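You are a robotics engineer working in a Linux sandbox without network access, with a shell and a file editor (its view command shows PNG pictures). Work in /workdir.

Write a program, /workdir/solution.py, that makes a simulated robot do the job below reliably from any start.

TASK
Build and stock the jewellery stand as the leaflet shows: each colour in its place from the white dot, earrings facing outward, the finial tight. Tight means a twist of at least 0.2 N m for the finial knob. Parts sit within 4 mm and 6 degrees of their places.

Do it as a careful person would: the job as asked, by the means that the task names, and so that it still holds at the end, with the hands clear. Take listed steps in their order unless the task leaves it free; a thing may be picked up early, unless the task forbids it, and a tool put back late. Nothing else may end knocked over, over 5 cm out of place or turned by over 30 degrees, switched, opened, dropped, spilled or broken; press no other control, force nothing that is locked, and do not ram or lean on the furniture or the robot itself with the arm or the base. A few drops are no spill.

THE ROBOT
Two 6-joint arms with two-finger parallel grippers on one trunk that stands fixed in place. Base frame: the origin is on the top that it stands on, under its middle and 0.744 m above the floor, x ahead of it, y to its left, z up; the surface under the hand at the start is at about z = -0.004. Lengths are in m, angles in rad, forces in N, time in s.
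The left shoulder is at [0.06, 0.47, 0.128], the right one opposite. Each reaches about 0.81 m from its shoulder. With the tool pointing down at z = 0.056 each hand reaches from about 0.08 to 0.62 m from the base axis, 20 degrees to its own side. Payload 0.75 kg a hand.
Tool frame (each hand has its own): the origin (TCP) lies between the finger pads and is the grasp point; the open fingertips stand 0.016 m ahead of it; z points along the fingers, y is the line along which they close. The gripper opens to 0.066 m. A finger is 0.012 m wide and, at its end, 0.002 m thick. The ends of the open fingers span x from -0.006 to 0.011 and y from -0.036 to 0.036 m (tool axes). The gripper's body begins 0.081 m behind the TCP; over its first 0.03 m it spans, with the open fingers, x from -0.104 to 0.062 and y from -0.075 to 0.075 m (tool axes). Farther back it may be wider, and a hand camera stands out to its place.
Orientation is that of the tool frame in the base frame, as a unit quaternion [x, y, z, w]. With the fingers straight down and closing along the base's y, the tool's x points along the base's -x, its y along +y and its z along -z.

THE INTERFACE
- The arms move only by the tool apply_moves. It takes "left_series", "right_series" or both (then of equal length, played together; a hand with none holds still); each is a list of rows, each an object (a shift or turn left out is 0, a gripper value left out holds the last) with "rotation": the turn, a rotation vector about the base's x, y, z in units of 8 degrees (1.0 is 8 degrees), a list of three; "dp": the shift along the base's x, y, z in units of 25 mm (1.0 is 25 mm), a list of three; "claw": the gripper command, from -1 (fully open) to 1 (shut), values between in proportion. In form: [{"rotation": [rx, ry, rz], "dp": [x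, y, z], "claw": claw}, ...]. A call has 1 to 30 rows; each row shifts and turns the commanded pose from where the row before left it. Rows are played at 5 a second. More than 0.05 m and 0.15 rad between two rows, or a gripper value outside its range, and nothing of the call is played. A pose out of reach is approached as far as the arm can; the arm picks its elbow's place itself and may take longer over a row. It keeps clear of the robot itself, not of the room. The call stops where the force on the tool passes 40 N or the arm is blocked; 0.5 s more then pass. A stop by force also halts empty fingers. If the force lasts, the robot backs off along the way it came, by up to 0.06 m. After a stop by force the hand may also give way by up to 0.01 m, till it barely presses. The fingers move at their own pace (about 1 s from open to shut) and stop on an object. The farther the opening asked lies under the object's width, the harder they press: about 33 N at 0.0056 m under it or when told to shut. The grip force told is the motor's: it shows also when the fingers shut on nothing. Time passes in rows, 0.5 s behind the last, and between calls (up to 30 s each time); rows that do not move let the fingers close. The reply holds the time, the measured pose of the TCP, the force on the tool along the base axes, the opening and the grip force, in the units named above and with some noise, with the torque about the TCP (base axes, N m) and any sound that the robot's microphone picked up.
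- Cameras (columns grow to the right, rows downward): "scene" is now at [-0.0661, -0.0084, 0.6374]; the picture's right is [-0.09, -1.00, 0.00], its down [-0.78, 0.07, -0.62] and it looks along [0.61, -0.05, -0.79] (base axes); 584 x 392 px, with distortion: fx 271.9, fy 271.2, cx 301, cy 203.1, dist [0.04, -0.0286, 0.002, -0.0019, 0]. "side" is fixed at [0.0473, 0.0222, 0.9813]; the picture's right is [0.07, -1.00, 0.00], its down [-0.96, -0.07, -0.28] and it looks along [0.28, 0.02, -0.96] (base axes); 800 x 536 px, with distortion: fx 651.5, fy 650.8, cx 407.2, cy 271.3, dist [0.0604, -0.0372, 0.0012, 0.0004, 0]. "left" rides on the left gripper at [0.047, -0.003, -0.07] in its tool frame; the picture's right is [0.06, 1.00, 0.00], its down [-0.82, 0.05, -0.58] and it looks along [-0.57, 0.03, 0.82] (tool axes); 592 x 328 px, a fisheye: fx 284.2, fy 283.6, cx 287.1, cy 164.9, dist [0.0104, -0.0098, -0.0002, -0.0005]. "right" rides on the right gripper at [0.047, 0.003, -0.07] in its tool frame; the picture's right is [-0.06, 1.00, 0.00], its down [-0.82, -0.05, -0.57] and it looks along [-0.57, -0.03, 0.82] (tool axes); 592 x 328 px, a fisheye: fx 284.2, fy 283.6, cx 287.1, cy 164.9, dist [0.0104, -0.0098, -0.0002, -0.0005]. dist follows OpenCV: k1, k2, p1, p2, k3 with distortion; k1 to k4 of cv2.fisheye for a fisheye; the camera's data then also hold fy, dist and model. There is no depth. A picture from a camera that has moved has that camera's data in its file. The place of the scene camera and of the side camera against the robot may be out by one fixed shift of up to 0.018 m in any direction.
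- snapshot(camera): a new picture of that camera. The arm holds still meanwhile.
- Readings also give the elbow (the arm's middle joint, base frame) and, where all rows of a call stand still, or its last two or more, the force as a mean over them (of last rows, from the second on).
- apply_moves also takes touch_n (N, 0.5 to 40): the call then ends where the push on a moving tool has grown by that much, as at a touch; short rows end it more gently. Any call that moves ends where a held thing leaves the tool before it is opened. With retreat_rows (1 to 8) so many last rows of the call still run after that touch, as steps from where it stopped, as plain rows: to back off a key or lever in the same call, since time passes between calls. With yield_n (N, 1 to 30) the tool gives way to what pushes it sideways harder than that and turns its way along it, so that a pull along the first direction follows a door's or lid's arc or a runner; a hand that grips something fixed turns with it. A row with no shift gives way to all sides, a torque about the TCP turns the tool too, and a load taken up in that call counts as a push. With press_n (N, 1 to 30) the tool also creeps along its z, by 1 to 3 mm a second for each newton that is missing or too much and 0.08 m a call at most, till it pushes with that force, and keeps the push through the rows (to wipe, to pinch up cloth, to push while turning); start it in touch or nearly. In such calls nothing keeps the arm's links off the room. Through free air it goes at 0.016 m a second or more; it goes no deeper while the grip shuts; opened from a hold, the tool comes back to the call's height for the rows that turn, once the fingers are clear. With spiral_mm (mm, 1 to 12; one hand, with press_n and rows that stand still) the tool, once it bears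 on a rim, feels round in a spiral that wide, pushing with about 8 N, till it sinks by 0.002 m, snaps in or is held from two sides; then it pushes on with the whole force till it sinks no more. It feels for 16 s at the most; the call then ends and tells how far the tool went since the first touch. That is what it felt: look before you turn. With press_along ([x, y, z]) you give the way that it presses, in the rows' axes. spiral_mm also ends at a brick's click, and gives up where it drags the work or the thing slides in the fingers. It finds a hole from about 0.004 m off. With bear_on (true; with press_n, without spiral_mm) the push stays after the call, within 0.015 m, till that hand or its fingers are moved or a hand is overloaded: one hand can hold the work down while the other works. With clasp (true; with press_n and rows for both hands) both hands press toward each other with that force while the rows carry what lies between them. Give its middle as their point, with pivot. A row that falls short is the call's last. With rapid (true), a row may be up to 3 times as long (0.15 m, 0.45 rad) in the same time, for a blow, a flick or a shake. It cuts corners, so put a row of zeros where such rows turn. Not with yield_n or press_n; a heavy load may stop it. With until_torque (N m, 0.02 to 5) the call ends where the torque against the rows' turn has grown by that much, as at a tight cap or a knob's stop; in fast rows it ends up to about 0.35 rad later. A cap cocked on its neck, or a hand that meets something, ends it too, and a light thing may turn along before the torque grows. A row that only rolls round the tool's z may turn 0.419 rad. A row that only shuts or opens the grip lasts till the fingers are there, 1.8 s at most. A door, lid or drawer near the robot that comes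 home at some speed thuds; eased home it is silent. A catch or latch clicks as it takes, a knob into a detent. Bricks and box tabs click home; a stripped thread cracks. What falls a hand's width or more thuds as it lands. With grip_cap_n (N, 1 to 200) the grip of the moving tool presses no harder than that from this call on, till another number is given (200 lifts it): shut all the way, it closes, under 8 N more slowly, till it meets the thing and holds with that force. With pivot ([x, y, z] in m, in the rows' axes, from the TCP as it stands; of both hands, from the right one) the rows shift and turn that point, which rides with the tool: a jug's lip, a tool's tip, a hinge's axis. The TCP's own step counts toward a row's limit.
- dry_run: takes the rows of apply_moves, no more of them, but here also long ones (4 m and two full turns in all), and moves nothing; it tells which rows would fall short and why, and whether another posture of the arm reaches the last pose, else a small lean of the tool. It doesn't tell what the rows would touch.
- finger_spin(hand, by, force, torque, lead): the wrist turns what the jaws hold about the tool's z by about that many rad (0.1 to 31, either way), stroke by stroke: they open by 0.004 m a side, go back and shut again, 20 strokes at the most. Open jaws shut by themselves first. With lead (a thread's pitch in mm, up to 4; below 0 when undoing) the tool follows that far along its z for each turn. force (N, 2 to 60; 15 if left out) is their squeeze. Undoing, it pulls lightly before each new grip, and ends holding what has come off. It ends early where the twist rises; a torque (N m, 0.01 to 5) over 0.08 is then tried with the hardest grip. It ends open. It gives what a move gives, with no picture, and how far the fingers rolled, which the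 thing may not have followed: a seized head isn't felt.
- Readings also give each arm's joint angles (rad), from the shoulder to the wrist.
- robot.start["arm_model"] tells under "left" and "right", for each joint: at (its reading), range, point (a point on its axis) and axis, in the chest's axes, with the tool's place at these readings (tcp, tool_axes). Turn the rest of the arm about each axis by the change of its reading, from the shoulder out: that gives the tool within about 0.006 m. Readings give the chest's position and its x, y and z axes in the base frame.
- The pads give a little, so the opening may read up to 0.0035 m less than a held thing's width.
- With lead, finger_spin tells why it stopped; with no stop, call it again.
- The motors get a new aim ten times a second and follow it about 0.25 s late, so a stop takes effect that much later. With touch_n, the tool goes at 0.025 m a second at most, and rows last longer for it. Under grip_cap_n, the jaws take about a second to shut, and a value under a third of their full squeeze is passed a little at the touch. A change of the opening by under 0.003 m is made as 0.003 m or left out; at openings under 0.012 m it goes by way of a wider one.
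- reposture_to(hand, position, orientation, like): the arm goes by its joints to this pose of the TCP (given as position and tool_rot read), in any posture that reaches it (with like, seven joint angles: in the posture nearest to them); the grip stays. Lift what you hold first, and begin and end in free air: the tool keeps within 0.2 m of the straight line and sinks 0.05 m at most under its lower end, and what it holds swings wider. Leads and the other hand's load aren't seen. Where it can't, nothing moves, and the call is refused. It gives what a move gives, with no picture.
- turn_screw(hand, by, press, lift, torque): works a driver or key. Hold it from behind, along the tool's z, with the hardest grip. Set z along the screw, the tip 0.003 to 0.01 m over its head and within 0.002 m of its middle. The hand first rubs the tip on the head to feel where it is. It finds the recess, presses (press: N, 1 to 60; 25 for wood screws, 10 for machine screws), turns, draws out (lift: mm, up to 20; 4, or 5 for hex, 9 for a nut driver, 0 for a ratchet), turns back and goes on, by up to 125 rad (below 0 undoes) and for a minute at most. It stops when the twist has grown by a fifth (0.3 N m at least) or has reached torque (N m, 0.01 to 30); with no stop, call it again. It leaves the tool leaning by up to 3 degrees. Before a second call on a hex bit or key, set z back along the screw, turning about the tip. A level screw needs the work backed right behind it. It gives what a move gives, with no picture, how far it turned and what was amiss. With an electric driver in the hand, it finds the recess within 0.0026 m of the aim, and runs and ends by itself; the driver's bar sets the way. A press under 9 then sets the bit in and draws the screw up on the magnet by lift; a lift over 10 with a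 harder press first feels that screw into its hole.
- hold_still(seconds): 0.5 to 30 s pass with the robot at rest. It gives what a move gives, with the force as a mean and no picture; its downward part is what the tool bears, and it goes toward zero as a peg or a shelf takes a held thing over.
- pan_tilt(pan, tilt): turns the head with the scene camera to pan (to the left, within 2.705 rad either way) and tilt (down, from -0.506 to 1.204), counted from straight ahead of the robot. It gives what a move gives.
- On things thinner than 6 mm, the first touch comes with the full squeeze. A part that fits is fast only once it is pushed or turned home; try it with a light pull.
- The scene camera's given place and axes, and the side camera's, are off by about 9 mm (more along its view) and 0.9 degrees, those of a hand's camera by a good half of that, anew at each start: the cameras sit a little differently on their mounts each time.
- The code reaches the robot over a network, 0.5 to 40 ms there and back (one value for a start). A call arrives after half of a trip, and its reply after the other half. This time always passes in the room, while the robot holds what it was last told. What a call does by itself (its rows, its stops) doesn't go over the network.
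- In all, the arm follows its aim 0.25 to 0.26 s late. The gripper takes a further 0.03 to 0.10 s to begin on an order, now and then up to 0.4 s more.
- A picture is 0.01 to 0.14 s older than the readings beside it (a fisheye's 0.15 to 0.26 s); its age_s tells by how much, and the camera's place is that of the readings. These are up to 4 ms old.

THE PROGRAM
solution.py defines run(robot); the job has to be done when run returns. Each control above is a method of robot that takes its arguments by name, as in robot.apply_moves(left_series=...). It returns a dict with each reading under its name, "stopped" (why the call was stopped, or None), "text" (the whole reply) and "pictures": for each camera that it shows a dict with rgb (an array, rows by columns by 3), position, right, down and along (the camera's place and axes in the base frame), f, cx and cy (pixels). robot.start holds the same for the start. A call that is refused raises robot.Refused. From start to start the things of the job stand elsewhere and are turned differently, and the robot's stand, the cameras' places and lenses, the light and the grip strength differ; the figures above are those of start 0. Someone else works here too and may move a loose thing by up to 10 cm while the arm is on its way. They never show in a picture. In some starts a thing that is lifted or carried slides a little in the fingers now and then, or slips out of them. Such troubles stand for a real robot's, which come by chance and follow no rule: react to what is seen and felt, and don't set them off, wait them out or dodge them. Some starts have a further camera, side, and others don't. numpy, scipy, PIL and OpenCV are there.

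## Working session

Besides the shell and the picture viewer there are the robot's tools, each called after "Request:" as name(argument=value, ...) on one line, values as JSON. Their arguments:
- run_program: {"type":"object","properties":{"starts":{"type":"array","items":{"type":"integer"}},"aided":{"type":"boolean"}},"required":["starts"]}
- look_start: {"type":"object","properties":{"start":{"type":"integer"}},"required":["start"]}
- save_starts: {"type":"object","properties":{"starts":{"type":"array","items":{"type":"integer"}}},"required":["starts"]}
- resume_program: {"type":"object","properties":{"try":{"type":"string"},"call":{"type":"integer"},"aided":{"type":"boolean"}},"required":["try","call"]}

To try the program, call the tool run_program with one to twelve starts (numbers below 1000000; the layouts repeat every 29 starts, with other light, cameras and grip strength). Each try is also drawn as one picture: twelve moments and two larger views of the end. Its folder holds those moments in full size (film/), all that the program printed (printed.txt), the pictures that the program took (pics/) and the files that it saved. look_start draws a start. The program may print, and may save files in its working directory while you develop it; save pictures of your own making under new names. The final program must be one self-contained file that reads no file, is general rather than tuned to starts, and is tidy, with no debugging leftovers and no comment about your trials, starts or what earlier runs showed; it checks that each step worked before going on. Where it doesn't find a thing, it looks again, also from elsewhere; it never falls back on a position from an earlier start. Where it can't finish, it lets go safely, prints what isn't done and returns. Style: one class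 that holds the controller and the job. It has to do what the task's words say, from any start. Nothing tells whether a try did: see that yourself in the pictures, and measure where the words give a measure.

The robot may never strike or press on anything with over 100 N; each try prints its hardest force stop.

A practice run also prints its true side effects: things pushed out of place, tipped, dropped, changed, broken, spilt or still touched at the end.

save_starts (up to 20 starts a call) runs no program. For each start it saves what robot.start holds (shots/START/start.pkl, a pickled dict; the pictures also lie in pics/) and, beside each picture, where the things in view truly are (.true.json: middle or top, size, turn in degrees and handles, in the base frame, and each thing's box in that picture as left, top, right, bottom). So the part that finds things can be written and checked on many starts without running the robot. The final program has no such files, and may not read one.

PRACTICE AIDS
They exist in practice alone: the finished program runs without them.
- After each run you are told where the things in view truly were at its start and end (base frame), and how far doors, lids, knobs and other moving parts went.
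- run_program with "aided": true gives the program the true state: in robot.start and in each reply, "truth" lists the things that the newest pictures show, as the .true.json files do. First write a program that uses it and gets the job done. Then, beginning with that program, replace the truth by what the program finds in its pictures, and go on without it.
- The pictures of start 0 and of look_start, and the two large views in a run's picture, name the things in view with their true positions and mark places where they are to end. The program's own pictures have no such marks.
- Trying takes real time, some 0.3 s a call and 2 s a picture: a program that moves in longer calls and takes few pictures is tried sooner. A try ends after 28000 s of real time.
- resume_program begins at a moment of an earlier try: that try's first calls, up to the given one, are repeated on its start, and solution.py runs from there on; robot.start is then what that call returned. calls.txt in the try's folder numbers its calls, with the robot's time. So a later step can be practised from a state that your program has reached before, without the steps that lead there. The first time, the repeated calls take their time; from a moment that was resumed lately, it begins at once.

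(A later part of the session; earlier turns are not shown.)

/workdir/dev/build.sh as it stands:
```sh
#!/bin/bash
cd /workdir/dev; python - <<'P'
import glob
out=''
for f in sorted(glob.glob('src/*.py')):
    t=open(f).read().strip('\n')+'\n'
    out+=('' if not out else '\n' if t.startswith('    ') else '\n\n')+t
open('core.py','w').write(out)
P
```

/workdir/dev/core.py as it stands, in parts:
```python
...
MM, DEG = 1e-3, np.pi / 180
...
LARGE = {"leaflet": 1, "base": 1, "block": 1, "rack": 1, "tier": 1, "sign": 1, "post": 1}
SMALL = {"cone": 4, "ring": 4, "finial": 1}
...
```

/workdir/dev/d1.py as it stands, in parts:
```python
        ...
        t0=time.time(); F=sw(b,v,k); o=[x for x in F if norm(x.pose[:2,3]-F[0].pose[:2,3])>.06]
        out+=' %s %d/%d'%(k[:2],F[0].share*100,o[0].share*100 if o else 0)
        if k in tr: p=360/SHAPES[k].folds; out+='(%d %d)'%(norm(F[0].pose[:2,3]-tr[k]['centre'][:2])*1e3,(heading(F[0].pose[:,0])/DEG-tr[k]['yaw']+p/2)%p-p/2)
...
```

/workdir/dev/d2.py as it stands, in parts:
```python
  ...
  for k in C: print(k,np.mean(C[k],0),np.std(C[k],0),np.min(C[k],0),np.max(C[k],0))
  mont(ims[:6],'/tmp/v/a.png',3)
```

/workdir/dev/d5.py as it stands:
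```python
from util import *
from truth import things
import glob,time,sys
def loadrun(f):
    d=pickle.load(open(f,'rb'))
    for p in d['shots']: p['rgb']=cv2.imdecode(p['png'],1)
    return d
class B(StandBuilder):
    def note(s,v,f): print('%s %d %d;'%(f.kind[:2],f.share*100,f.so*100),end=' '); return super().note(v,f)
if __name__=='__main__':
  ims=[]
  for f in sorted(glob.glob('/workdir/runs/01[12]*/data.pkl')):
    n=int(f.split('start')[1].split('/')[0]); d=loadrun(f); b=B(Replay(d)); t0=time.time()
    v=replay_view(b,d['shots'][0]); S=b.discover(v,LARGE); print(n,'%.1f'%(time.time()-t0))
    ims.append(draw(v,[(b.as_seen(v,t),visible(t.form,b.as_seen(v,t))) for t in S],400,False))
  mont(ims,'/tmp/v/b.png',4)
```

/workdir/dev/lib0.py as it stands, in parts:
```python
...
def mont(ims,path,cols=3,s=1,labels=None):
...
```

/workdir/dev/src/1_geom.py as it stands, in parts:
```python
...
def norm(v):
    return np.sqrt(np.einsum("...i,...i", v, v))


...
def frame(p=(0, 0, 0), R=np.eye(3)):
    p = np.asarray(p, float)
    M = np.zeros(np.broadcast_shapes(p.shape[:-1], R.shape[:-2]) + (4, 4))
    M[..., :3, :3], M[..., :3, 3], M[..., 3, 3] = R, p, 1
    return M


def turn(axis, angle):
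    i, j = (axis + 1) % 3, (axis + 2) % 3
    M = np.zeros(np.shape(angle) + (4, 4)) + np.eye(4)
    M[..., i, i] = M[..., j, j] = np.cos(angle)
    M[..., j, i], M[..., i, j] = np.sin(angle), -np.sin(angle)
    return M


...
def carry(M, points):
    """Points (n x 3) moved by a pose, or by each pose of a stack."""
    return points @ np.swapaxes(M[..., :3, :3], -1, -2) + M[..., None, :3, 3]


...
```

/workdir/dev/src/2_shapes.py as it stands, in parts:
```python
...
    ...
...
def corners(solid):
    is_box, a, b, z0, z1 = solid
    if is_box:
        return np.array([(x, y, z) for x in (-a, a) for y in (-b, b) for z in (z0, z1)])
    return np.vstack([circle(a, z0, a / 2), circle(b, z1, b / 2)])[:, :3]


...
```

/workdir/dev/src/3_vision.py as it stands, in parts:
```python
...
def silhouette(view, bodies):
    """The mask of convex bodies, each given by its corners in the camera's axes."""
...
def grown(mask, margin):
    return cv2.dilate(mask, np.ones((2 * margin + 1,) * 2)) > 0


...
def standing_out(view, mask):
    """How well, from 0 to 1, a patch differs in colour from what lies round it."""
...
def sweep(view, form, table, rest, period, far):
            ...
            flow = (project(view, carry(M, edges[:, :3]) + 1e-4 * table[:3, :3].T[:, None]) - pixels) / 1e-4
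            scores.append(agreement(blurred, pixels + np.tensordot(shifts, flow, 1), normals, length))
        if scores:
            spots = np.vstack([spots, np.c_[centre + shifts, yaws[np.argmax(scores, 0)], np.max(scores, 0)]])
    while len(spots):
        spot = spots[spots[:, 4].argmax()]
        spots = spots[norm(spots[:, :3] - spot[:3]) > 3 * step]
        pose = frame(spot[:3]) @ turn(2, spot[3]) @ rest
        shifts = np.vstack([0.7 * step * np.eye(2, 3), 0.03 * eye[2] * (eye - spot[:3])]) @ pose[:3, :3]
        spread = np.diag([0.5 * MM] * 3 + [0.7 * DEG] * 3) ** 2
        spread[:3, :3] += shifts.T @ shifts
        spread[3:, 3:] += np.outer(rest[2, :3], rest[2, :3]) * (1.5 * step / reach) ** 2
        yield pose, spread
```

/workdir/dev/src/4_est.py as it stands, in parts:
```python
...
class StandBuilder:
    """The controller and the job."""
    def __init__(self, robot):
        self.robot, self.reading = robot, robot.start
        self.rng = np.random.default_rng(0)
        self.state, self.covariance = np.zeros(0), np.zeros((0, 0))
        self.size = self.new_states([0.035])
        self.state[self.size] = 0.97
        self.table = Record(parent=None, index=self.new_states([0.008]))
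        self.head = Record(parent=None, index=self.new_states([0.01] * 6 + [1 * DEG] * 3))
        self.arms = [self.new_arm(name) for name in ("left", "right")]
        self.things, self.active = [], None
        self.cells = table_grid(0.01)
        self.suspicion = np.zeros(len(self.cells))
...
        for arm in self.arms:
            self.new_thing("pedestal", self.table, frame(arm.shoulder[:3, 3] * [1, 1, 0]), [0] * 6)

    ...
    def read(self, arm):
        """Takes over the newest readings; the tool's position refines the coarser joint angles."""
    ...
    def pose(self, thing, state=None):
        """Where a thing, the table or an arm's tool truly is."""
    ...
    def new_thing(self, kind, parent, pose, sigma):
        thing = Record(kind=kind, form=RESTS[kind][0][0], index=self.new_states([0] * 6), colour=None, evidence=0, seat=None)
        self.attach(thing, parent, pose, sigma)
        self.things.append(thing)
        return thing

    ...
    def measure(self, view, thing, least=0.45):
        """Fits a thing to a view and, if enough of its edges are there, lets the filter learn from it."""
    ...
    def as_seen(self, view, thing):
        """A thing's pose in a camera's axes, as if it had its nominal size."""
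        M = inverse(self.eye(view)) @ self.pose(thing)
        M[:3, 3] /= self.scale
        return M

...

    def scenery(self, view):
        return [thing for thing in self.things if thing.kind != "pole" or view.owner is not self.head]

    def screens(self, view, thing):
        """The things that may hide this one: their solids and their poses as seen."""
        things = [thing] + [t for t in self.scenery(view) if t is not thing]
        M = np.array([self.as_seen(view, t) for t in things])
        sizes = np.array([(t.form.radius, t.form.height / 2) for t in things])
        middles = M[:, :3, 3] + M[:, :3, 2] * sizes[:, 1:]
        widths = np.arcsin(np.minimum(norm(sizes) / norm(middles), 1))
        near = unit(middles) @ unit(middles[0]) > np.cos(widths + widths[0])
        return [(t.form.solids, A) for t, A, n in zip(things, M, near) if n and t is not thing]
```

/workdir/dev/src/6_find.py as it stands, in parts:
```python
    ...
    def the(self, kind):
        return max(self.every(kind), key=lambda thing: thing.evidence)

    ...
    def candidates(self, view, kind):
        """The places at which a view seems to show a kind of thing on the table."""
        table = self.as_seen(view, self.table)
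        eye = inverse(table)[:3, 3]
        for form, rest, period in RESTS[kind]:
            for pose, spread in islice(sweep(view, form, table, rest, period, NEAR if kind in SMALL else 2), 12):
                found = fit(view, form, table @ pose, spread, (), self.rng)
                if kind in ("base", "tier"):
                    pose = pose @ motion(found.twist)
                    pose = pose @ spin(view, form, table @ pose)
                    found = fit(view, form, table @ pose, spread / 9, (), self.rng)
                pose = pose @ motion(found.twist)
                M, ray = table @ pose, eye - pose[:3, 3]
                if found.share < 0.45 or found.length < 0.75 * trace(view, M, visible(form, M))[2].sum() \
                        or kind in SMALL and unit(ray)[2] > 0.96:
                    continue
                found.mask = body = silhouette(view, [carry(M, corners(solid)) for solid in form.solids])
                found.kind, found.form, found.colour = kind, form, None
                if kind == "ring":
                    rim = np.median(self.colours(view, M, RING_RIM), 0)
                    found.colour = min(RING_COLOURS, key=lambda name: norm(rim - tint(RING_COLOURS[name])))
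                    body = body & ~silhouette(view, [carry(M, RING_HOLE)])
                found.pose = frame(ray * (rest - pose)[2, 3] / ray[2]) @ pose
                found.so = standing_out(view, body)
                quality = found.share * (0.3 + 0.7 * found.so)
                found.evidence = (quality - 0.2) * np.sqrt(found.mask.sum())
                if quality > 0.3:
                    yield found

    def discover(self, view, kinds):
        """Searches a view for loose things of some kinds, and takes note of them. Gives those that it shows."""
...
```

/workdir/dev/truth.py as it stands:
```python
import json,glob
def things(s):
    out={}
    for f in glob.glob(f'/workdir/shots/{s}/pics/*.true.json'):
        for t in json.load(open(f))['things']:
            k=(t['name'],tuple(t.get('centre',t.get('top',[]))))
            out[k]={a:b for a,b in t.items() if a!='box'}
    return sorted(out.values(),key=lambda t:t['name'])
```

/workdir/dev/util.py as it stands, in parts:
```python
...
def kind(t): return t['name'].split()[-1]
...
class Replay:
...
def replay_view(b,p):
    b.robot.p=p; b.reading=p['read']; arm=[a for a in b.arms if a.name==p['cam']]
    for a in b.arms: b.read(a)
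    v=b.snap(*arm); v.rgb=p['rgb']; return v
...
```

```bash
cd /workdir/dev; python - <<'E'
t=open('src/6_find.py').read()
t=t.replace("found.so = standing_out(view, body)","found.so = 1 if kind == \"leaflet\" else standing_out(view, body)").replace("(0.3 + 0.7 * found.so)","(0.5 + 0.5 * found.so)").replace("if quality > 0.3:","if quality > (0.35 if kind in SMALL else 0.25):").replace("found.share < 0.45","found.share < 0.42")
open('src/6_find.py','w').write(t)
E
./build.sh; cat > d6.py <<'E'
from d5 import *
for f in sorted(glob.glob('/workdir/runs/01[12]*/data.pkl')):
    n=int(f.split('start')[1].split('/')[0]); d=loadrun(f); b=StandBuilder(Replay(d)); C={}
    oc=b.candidates
    def cand(v,k): C[k]=sorted(oc(v,k),key=lambda f:-f.evidence); return C[k]
    b.candidates=cand
    v=replay_view(b,d['shots'][0]); S=b.discover(v,LARGE); out=''; tr={kind(t):t for t in things(n)}
    for t in sorted(S,key=lambda t:t.kind):
        alt=[f for f in C[t.kind] if v.taken[f.mask>0].mean()<.4]; me=[f for f in C[t.kind] if f.evidence==t.evidence][0]
        out+=' %s %d/%d'%(t.kind[:2],me.share*100,me.so*100)+(' alt%.2f'%(alt[0].evidence/t.evidence) if alt else '')+(' e%d'%(1e3*norm(b.pose(t)[:2,3]-tr[t.kind]['centre'][:2])) if t.kind in tr else '')+(str(b.pose(t)[:2,3]) if t.kind=='leaflet' else '')
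    print(n,out)
E
OPENBLAS_NUM_THREADS=1 python d6.py
```

```text
0  ba 78/91 e16 bl 90/89 alt0.24 le 74/100 alt0.61[0.55 0.2 ] po 64/82 e16 ra 92/83 alt0.22 si 90/62 alt0.19 e18 ti 85/92 alt0.52 e17
10  ba 81/90 e10 bl 84/71 alt0.48 le 73/100 alt0.54[0.55 0.19] po 61/49 alt0.21 e8 ra 87/53 alt0.17 si 92/71 alt0.23 e5 ti 87/94 e13
13  ba 75/93 e34 bl 89/90 alt0.17 le 66/100 alt0.61[0.49 0.15] po 67/42 e44 ra 70/78 si 72/57 alt0.40 e39 ti 70/87 alt0.64 e41
16  ba 81/98 e13 bl 86/87 alt0.30 le 61/100 alt0.65[0.56 0.12] po 64/26 alt0.40 e21 ra 78/73 alt0.37 si 90/68 alt0.21 e18 ti 79/78 alt0.71 e23
19  ba 74/99 e10 bl 83/91 alt0.15 le 70/100 alt0.45[0.56 0.17] po 54/84 e8 ra 83/60 alt0.09 si 88/66 alt0.18 e8 ti 78/94 alt0.49 e19
20  ba 80/98 e3 bl 88/91 alt0.35 le 72/100 alt0.43[0.48 0.2 ] po 64/81 e3 ra 77/81 si 85/64 alt0.45 e2 ti 84/93 alt0.42 e4
23  ba 80/98 e23 bl 91/91 alt0.30 le 73/100 alt0.61[0.53 0.16] po 59/64 alt0.19 e13 ra 65/56 si 93/66 alt0.19 e31 ti 81/91 alt0.55 e35
24  ba 75/90 e10 bl 87/85 alt0.16 le 63/100 alt0.47[ 0.54 -0.06] po 61/21 alt0.33 e10 ra 74/73 alt0.16 si 88/76 alt0.12 e15 ti 74/90 alt0.77 e13
27  ba 81/98 e8 bl 91/91 alt0.31 le 62/100 alt0.57[0.53 0.28] po 72/22 alt0.89 e8 ra 80/57 si 86/66 alt0.22 e7 ti 84/73 alt0.53 e7
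28  ba 75/99 e13 bl 85/86 alt0.30 le 71/100 alt0.52[0.54 0.17] po 60/56 e24 ra 82/87 alt0.26 si 84/38 alt0.44 e24 ti 76/93 alt0.55 e19
3  ba 77/82 e12 bl 85/88 alt0.19 le 72/100 alt0.51[0.53 0.16] po 56/45 e10 ra 75/86 alt0.16 si 83/68 alt0.21 e11 ti 78/93 alt0.67 e15
5  ba 80/98 e33 bl 88/94 alt0.23 le 67/100 alt0.61[0.55 0.27] po 72/86 e29 ra 61/80 si 80/66 e46 ti 52/66 alt0.98 e560
9  ba 73/89 e25 bl 81/90 alt0.35 le 69/100 alt0.54[0.5  0.15] po 58/44 alt0.26 e34 ra 65/80 alt0.21 si 78/66 alt0.50 e34 ti 77/85 alt0.57 e33
```

```bash
cd /workdir/dev; python - <<'E'
t=open('src/2_shapes.py').read()
t=t.replace('''"pole": shape(50, 24, [[(60, 0), (60, 70), (45, 70), (45, 600)]]),''','''"trunk": shape(50, 24, [[(62, 0), (62, 20), (50, 20), (50, 70)]]),
    "neck": shape(50, 24, [[(28, 0), (28, 600)]]),''')
open('src/2_shapes.py','w').write(t)
t=open('src/4_est.py').read()
t=t.replace('''        self.new_thing("pole", self.table, frame(), [0] * 6)
''','''        self.new_thing("trunk", self.table, frame(), [0] * 6)
        self.new_thing("neck", self.table, turn(1, -11 * DEG), [0] * 6)
''')
a=t.index("    def scenery("); b=t.index("    def screens(")
t=t[:a]+t[b:]
t=t.replace("self.scenery(view)","self.things")
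open('src/4_est.py','w').write(t)
t=open('src/6_find.py').read()
t=t.replace("self.scenery(view)","self.things")
open('src/6_find.py','w').write(t)
E
sed -i 's/0.03 \* eye\[2\] \* (eye/0.045 * eye[2] * (eye/' src/3_vision.py; ./build.sh; cat > /tmp/a.py <<'E'
import sys; sys.path.insert(0,'/workdir/dev')
from d5 import *
ims=[]
for s in (9,28,5):
  d=loadrun(f'/workdir/runs/012_start{s}/data.pkl'); b=StandBuilder(Replay(d)); v=replay_view(b,d['shots'][0]); S=b.discover(v,LARGE); print([(t.kind,b.pose(t)[:2,3]) for t in S]); L=[]
  for p in d['shots']:
    v=replay_view(b,p)
    if p['tag']=='cal': b.measure(v,b.the('base'))
    m=silhouette(v,[carry(b.as_seen(v,t),corners(x)) for t in b.things[:2] for x in t.form.solids]); sc=(m&v.free).sum()*(1 if v.fisheye else .3)
    m=silhouette(v,[carry(b.as_seen(v,t),corners(x)) for t in b.things for x in t.form.solids])
    im=v.rgb.copy(); im[grown(m,1)&(m==0)]=(0,255,0); L.append((sc,im))
  ims+=[x[1] for x in sorted(L,key=lambda x:-x[0])[:2]]
mont(ims,'/tmp/v/a.png',3,.9)
E
python /tmp/a.py
```

```text
[('leaflet', array([0.5 , 0.15])), ('base', array([ 0.15, -0.01])), ('block', array([ 0.33, -0.16])), ('rack', array([0.22, 0.28])), ('tier', array([0.38, 0.28])), ('sign', array([0.42, 0.09])), ('post', array([ 0.43, -0.2 ]))]
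[('leaflet', array([0.54, 0.17])), ('base', array([0.18, 0.05])), ('rack', array([0.21, 0.28])), ('block', array([ 0.4 , -0.18])), ('tier', array([0.37, 0.33])), ('sign', array([0.51, 0.  ])), ('post', array([ 0.49, -0.11]))]
[('leaflet', array([0.55, 0.26])), ('base', array([0.31, 0.15])), ('block', array([ 0.45, -0.09])), ('rack', array([0.25, 0.43])), ('tier', array([0.46, 0.43])), ('post', array([ 0.35, -0.24])), ('sign', array([ 0.59, -0.02]))]/tmp/a.py:12: RuntimeWarning: overflow encountered in scalar negative
  ims+=[x[1] for x in sorted(L,key=lambda x:-x[0])[:2]]
```

View /tmp/v/a.png

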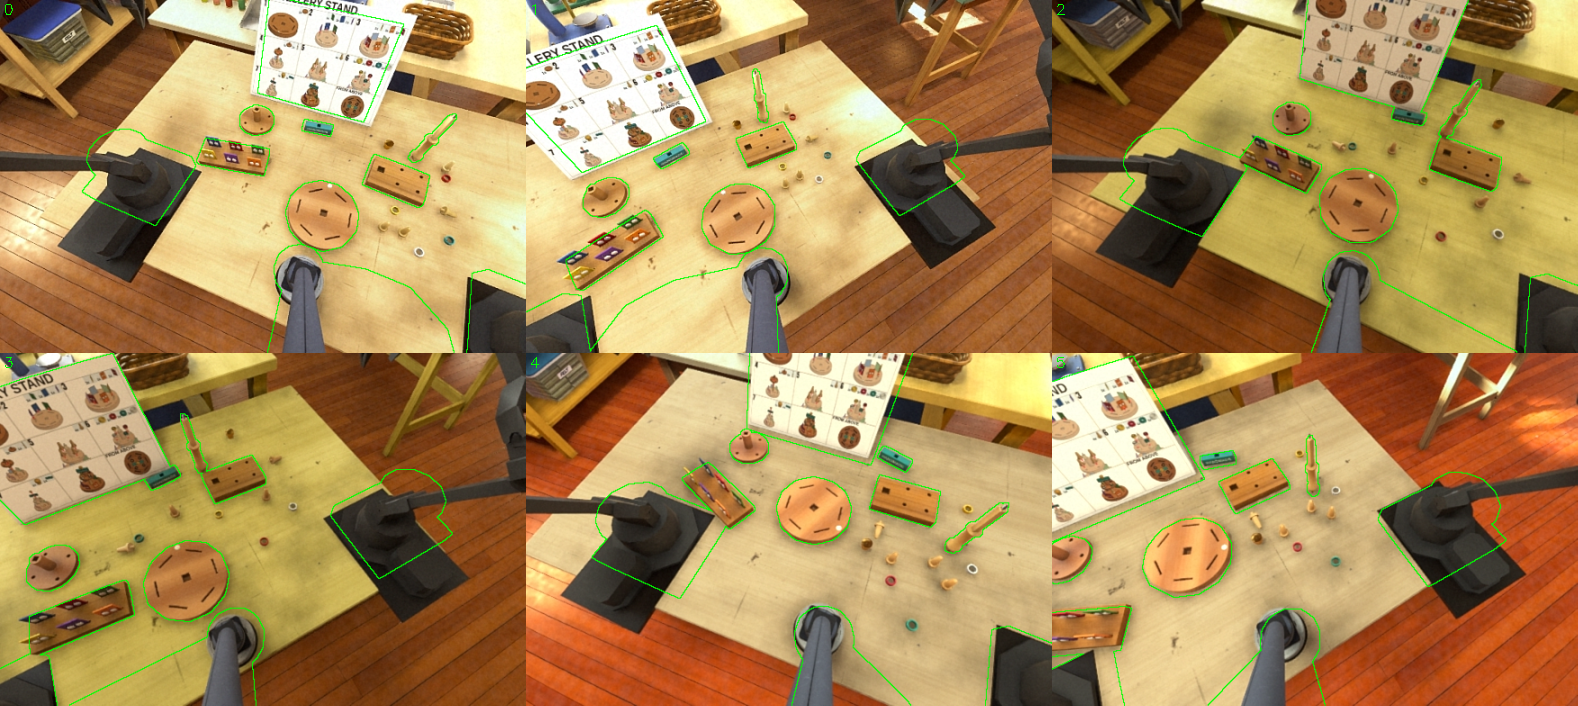

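```bash
cd /workdir && ls dev dev/src && wc -l dev/src/*.py && cat dev/build.sh
```

```text
dev:
__pycache__
ba.py
build.sh
c1.py
c2.py
c3.py
collect.py
core.py
d1.py
d2.py
d3.py
d4.py
d5.py
d6.py
g1.py
g2.py
g3.py
g4.py
g5.py
g6.py
g7.py
geo.py
j1.py
k0.py
l1.py
l2.py
lib0.py
mont.py
rec.py
src
truth.py
up.py
util.py
vis0.py

dev/src:
1_geom.py
2_shapes.py
3_vision.py
3z_job.py
4_est.py
5_move.py
6_find.py
  135 dev/src/1_geom.py
  139 dev/src/2_shapes.py
  227 dev/src/3_vision.py
   10 dev/src/3z_job.py
  170 dev/src/4_est.py
  154 dev/src/5_move.py
  194 dev/src/6_find.py
 1029 total
#!/bin/bash
cd /workdir/dev; python - <<'P'
import glob
out=''
for f in sorted(glob.glob('src/*.py')):
    t=open(f).read().strip('\n')+'\n'
    out+=('' if not out else '\n' if t.startswith('    ') else '\n\n')+t
open('core.py','w').write(out)
P
```

```bash
cd /workdir && cat dev/src/1_geom.py dev/src/2_shapes.py
```

```text
"""Builds and stocks the jewellery stand.

The parts are found and measured by fitting the edges of their shapes to camera pictures.
One Kalman filter holds their poses together with the errors of the arms and cameras.
Each part is looked at before it is taken, in the fingers, and again once it is let go.
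"""
from contextlib import suppress
from itertools import islice
from types import SimpleNamespace as Record

import cv2
import numpy as np
from scipy.optimize import linear_sum_assignment
from scipy.spatial.transform import Rotation

MM, DEG = 1e-3, np.pi / 180
UP = np.array([0.0, 0.0, 1.0])


# Poses are 4 x 4 matrices; these helpers take single ones or stacks of them.

def norm(v):
    return np.sqrt(np.einsum("...i,...i", v, v))


def unit(v):
    return v / (norm(v)[..., None] + 1e-12)


def frame(p=(0, 0, 0), R=np.eye(3)):
    p = np.asarray(p, float)
    M = np.zeros(np.broadcast_shapes(p.shape[:-1], R.shape[:-2]) + (4, 4))
    M[..., :3, :3], M[..., :3, 3], M[..., 3, 3] = R, p, 1
    return M


def turn(axis, angle):
    i, j = (axis + 1) % 3, (axis + 2) % 3
    M = np.zeros(np.shape(angle) + (4, 4)) + np.eye(4)
    M[..., i, i] = M[..., j, j] = np.cos(angle)
    M[..., j, i], M[..., i, j] = np.sin(angle), -np.sin(angle)
    return M


def motion(x):
    """The pose for a shift and a rotation vector, given as six numbers."""
    x = np.array(x, float)
    R = Rotation.from_rotvec(x[..., 3:].reshape(-1, 3)).as_matrix()
    return frame(x[..., :3], R.reshape(x.shape[:-1] + (3, 3)))


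def twist(M):
    """The shift and rotation vector of a pose."""
    w = Rotation.from_matrix(M[..., :3, :3].reshape(-1, 3, 3)).as_rotvec()
    return np.concatenate([M[..., :3, 3], w.reshape(M.shape[:-2] + (3,))], -1)


def inverse(M):
    R = np.swapaxes(M[..., :3, :3], -1, -2)
    return frame(-(R @ M[..., :3, 3:])[..., 0], R)


def carry(M, points):
    """Points (n x 3) moved by a pose, or by each pose of a stack."""
    return points @ np.swapaxes(M[..., :3, :3], -1, -2) + M[..., None, :3, 3]


def heading(v):
    return np.arctan2(v[..., 1], v[..., 0])


def lean(M):
    return np.arccos(np.clip(M[..., 2, 2], -1, 1))


# The arm: waist, shoulder, elbow, forearm roll, wrist pitch and wrist roll.

JOINTS = [0, 1, 3, 4, 5, 6]
UPPER_ARM, CRANK, FOREARM, HAND = 0.30594, 0.1974, 0.3, 0.1998
LOWER = np.array([-2.6, -1.3, 0.5, -2.7, 0.2, -2.95])
UPPER = np.array([2.6, 1.17, 2.95, 2.7, 2.12, 2.95])
WEIGHTS = (0, 0, 8, 8.3, 0, 3.2)
GIVE = np.array([0, 3.4, 1.7, 12, 8, 0]) * 1e-3
FRICTION_LAG = np.array([2.5, 15.5, 7.5, 2, 3.5, 3]) * 1e-3
WIDEST = 0.066
PARKED = np.array([-0.1, -0.55, 1.7, 0, 1.8, 0])

# Balls (x, y, z, radius in mm) that cover a shut finger and the rest of the hand.
FINGER_BALLS = np.array([[1, 1.2, 13.5, 2], [7.5, 1.2, 13.5, 2], [-1, 3, 6, 3], [8, 3, 6, 3], [-3, 5.5, -3, 5],
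                         [8, 6, -3, 5], [-6, 9, -15, 7], [9, 9, -15, 7], [-10, 13, -30, 10], [9, 13, -30, 10],
                         [-16, 16, -50, 14], [13, 16, -50, 14], [-18, 16, -70, 15], [10, 16, -70, 15]]) * MM
HAND_BALLS = np.array([[0, -55, -103, 27], [0, -20, -103, 27], [0, 20, -103, 27], [0, 55, -103, 27],
                       [50, 0, -79, 14], [40, 0, -100, 15], [-80, 0, -103, 30], [-45, 0, -125, 22],
                       [0, 0, -140, 40], [0, 0, -195, 55]]) * MM


def links(shoulder, q):
    """The frames of the six links for joint angles q; the last one is the tool's."""
    q = np.moveaxis(np.asarray(q, float), -1, 0)
    waist = shoulder @ turn(2, q[0])
    upper = waist @ turn(1, q[1] + CRANK)
    fore = upper @ frame(UP * UPPER_ARM) @ turn(1, q[2] - CRANK)
    wrist = fore @ frame(UP * FOREARM) @ turn(2, q[3])
    hand = wrist @ turn(1, q[4])
    return [waist, upper, fore, wrist, hand, hand @ frame(UP * HAND) @ turn(2, q[5])]


def joints(M):
    """Joint angles for tool poses in the shoulder's axes, elbow up. A pose out of reach gives angles out of range."""
    wrist = M[..., :3, 3] - HAND * M[..., :3, 2]
    d, waist = norm(wrist), heading(wrist)
    slope = np.arccos(wrist[..., 2] / d)
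    spare = UPPER_ARM ** 2 - FOREARM ** 2
    upper = slope - np.arccos(np.clip((d * d + spare) / (2 * UPPER_ARM * d), -1, 1)) - CRANK
    fore = slope + np.arccos(np.clip((d * d - spare) / (2 * FOREARM * d), -1, 1))
    R = turn(1, -fore) @ turn(2, -waist) @ M
    roll = np.arctan2(R[..., 2, 1], -R[..., 2, 0])
    return np.stack([waist, upper, fore - upper, heading(R[..., :3, 2]), lean(R), roll], -1)


def slack(q):
    """How far the joints are from the nearest limit."""
    return np.minimum(q - LOWER, UPPER - q).min(-1)


def droop(q):
    """How far the joints give way under the arm's weight."""
    frames = links(np.eye(4), q[..., None, :] + np.eye(7, 6, -1) * 1e-4)
    energy = sum(weight * M[..., 2, 3] for weight, M in zip(WEIGHTS, frames))
    return GIVE * (energy[..., :1] - energy[..., 1:]) / 1e-4


def approaches(tilts):
    """Tool orientations: fingers down, turned in steps of 15 degrees, and tilted about the closing line."""
    return turn(2, np.arange(24) * 15 * DEG)[:, None] @ turn(1, np.pi + tilts * DEG)
# Shapes, in mm at nominal size, standing on z = 0. A solid is a box (1, half x, half y, z0, z1) or a
# frustum (0, r0, r1, z0, z1). An edge sample is (point, tangent, polarity, length); polarity 1 marks
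# the rim of a darker patch and -1 that of a lighter one.

def line(a, b, step, polarity=0):
    a, b = np.array(a, float), np.array(b, float)
    n = int(np.ceil(norm(b - a) / step))
    t = (np.arange(n)[:, None] + 0.75) / (n + 0.5)
    return np.c_[a + (b - a) * t, np.tile(np.r_[unit(b - a), polarity, norm(b - a) / n], (n, 1))]


def circle(r, z, step, polarity=0):
    n = max(10, int(2 * np.pi * r / step))
    a, one = (np.arange(n) + 0.5) * 2 * np.pi / n, np.ones(n)
    return np.c_[r * np.cos(a), r * np.sin(a), z * one, -np.sin(a), np.cos(a), 0 * one,
                 polarity * one, 2 * np.pi * r / n * one]


def oblong(x, y, z, step, polarity=0):
    corners = [(-x, -y, z), (x, -y, z), (x, y, z), (-x, y, z)]
    return np.vstack([line(corners[k - 1], corners[k], step, polarity) for k in range(4)])


def around(edges, radius, angles):
    """Copies of edges, set out at a radius in several directions."""
    places = turn(2, np.array(angles) * DEG) @ frame((radius, 0, 0))
    return np.vstack([np.c_[carry(M, edges[:, :3]), edges[:, 3:6] @ M[:3, :3].T, edges[:, 6:]] for M in places])


def shape(step, folds, turned=(), boxes=(), marks=(), crease=0.3):
    """A shape that looks the same in so many turns about its z; 24 stands for a round one."""
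    solids, edges, flanks = [(1, *box) for box in boxes], list(marks), [np.zeros((0, 8))]
    for x, y, z0, z1 in boxes:
        edges += [oblong(x, y, z, step) for z in (z0, z1)]
        edges += [line((a, b, z0), (a, b, z1), step) for a in (-x, x) for b in (-y, y)]
    for profile in turned:
        slopes = np.r_[0, heading(np.diff(profile, axis=0)), np.pi]
        edges += [circle(r, z, step) for (r, z), bend in zip(profile, np.diff(slopes)) if bend > 0.5]
        for (r0, z0), (r1, z1) in zip(profile, profile[1:]):
            if z1 > z0:
                solids.append((0, r0, r1, z0, z1))
                flanks.append(line((r0, 0, z0), (r1, 0, z1), step))
    solids, metres = np.array(solids) * [1, MM, MM, MM, MM], [MM, MM, MM, 1, 1, 1, 1, MM]
    reach = np.where(solids[:, 0], norm(solids[:, 1:3]), solids[:, 1:3].max(1))
    return Record(solids=solids, edges=np.vstack(edges) * metres, flanks=np.vstack(flanks) * metres,
                  folds=folds, crease=crease, height=solids[:, 4].max(), radius=reach.max())


SHAPES = {
    "base": shape(6, 6, [[(98.6, 1.8), (98.8, 25.5)]],
                  marks=[around(oblong(2, 20.9, 24.5, 4, 1), 71.9, range(0, 360, 60)), oblong(9.35, 9.35, 24.5, 3.3, 1)]),
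    "post": shape(3, 4, [[(16, 18), (16, 21.5), (11, 30.5), (11, 91), (16, 99.5), (16, 103)], [(3, 191), (3, 200)]],
                  [(9, 9, 0, 18), (6.1, 6.1, 103, 191)]),
    "tier": shape(4, 4, [[(58.5, 1.8), (58.5, 12.1), (13, 12.1), (13, 62)]],
                  marks=[oblong(6.3, 6.3, 62, 2.7, 1), around(circle(4.2, 12.1, 3, 1), 43.9, range(45, 360, 90))]),
    "cone": shape(2, 24, [[(3.8, 0), (3.8, 10), (12.45, 10), (12.45, 16), (7.6, 16), (7.6, 25), (5.6, 46.5), (3.1, 50)]]),
    "ring": shape(2, 24, [[(11.65, 0), (11.65, 10)]], marks=[circle(8.9, 10, 2)], crease=1.5),
    "sign": shape(3, 2, boxes=[(46, 11, 0, 26)], marks=[oblong(6.3, 6.3, 26, 2.3, 1)]),
    "card": shape(2, 1, boxes=[(20, 1.5, 0, 60)]),
    "finial": shape(2, 24, [[(9.8, 0), (9.8, 9.6), (8.5, 12), (13.4, 14.7), (13.4, 23.6), (4, 31.2)]]),
    "rack": shape(5, 2, boxes=[(105, 42.3, 0, 19)]),
    "block": shape(5, 2, boxes=[(82, 50, 0, 23.6)]),
    "trunk": shape(50, 24, [[(62, 0), (62, 20), (50, 20), (50, 70)]]),
    "neck": shape(50, 24, [[(28, 0), (28, 600)]]),
    "pedestal": shape(50, 4, [[(70, 0), (70, 160)]], [(105, 105, 0, 50)]),
}
RING_RIM, RING_HOLE = (circle(r, 10, 3)[:, :3] * MM for r in (10.2, 8.9))
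DOT = around(circle(3, 26.5, 2), 88.9, [270])[:, :3] * MM
RACK_SLOTS = frame(np.array([(x, y, 5) for x in (-72.4, 0, 72.4) for y in (-24, 24)]) * MM)
CARD_HEAD = line((-14, 0, 53), (14, 0, 53), 3)[:, :3] * MM
EARRINGS = np.array([(x, -3, z) for x in (-11, -8, 8, 11) for z in (26, 29, 32)]) * MM


def leaflet(size):
    grid = [line((x, -1, 8), (x, -1, 256 * size), 15) for x in (-65 * size, 65 * size)]
    grid += [line((-192 * size, -1, z * size), (192 * size, -1, z * size), 15) for z in (89, 173, 256)]
    board = shape(15, 1, boxes=[(199 * size, 1, 0, 290 * size)], marks=grid, crease=0.8)
    return board, turn(2, -90 * DEG) @ turn(0, -27 * DEG), 60 * DEG


def tipped(kind, axis, angle, period):
    M = turn(axis, angle * DEG) @ frame(-UP * SHAPES[kind].height / 2)
    return SHAPES[kind], frame(-UP * carry(M, SHAPES[kind].edges[:, :3])[:, 2].min()) @ M, period * DEG


# The ways in which each kind may rest on the table: its shape, its pose, and the range of turns to search.
RESTS = {kind: [(form, frame(), 2 * np.pi / form.folds)] for kind, form in SHAPES.items()}
RESTS["leaflet"] = [leaflet(1.055 ** k) for k in range(5)]
RESTS["block"] += [tipped("block", axis, 90, 180) for axis in (0, 1)]
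RESTS["cone"] += [tipped("cone", 1, 102.5, 360)]


def outline(form, eye):
    """The edge samples of a shape, with the flanks of its round solids as seen from eye."""
    r, _, z, dr, _, dz, polarity, length = np.tile(form.flanks, (2, 1)).T
    graze = (r + dr / dz * (eye[2] - z)) / (norm(eye[:2]) + 1e-9)
    a = heading(eye) + np.repeat([-1, 1], len(form.flanks)) * np.arccos(np.clip(graze, -1, 1))
    c, s = np.cos(a), np.sin(a)
    return np.vstack([form.edges, np.c_[r * c, r * s, z, dr * c, dr * s, dz, polarity, length * (abs(graze) < 0.97)]])


def corners(solid):
    is_box, a, b, z0, z1 = solid
    if is_box:
        return np.array([(x, y, z) for x in (-a, a) for y in (-b, b) for z in (z0, z1)])
    return np.vstack([circle(a, z0, a / 2), circle(b, z1, b / 2)])[:, :3]


def blocked(solids, p, d, skin=0.1 * MM):
    """Which of the segments from p to p + d pass through one of the solids."""
    is_box, a, b, z0, z1 = solids.T[..., None]
    d = np.where(abs(d) < 1e-9, 1e-9, d)

    def between(k, low, high, t0, t1):
        u, v = (low + skin - p[:, k]) / d[:, k], (high - skin - p[:, k]) / d[:, k]
        return np.maximum(t0, np.minimum(u, v)), np.minimum(t1, np.maximum(u, v))

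    t0, t1 = between(2, z0, z1, 0, 1)
    enter, leave = between(1, -b, b, *between(0, -a, a, t0, t1))
    speed, taper = norm(d[:, :2]), (b - a) / (z1 - z0)
    nearest = -(p[:, :2] * d[:, :2]).sum(1) / speed ** 2
    miss, growth = norm(p[:, :2] + d[:, :2] * nearest[:, None]), taper * d[:, 2]
    t = np.clip(nearest + growth * miss / speed / np.sqrt(np.maximum(speed ** 2 - growth ** 2, 1e-18)), t0, t1)
    inside = np.hypot(miss, speed * (t - nearest)) < a + taper * (p[:, 2] - z0) + growth * t - skin
    return np.where(is_box, enter < leave, (t0 < t1) & inside).any(0)


def distance(solids, points):
    """The distance of each point from the nearest of the solids."""
    x, y, z = np.moveaxis(points, -1, 0)
    r, best = np.hypot(x, y), np.inf
    for is_box, a, b, z0, z1 in solids:
        level = np.clip(z, z0, z1)
        if is_box:
            aside = np.hypot(np.maximum(abs(x) - a, 0), np.maximum(abs(y) - b, 0))
        else:
            aside = np.maximum(r - a - (b - a) * (level - z0) / (z1 - z0), 0)
        best = np.minimum(best, aside ** 2 + (z - level) ** 2)
    return np.sqrt(best)
```

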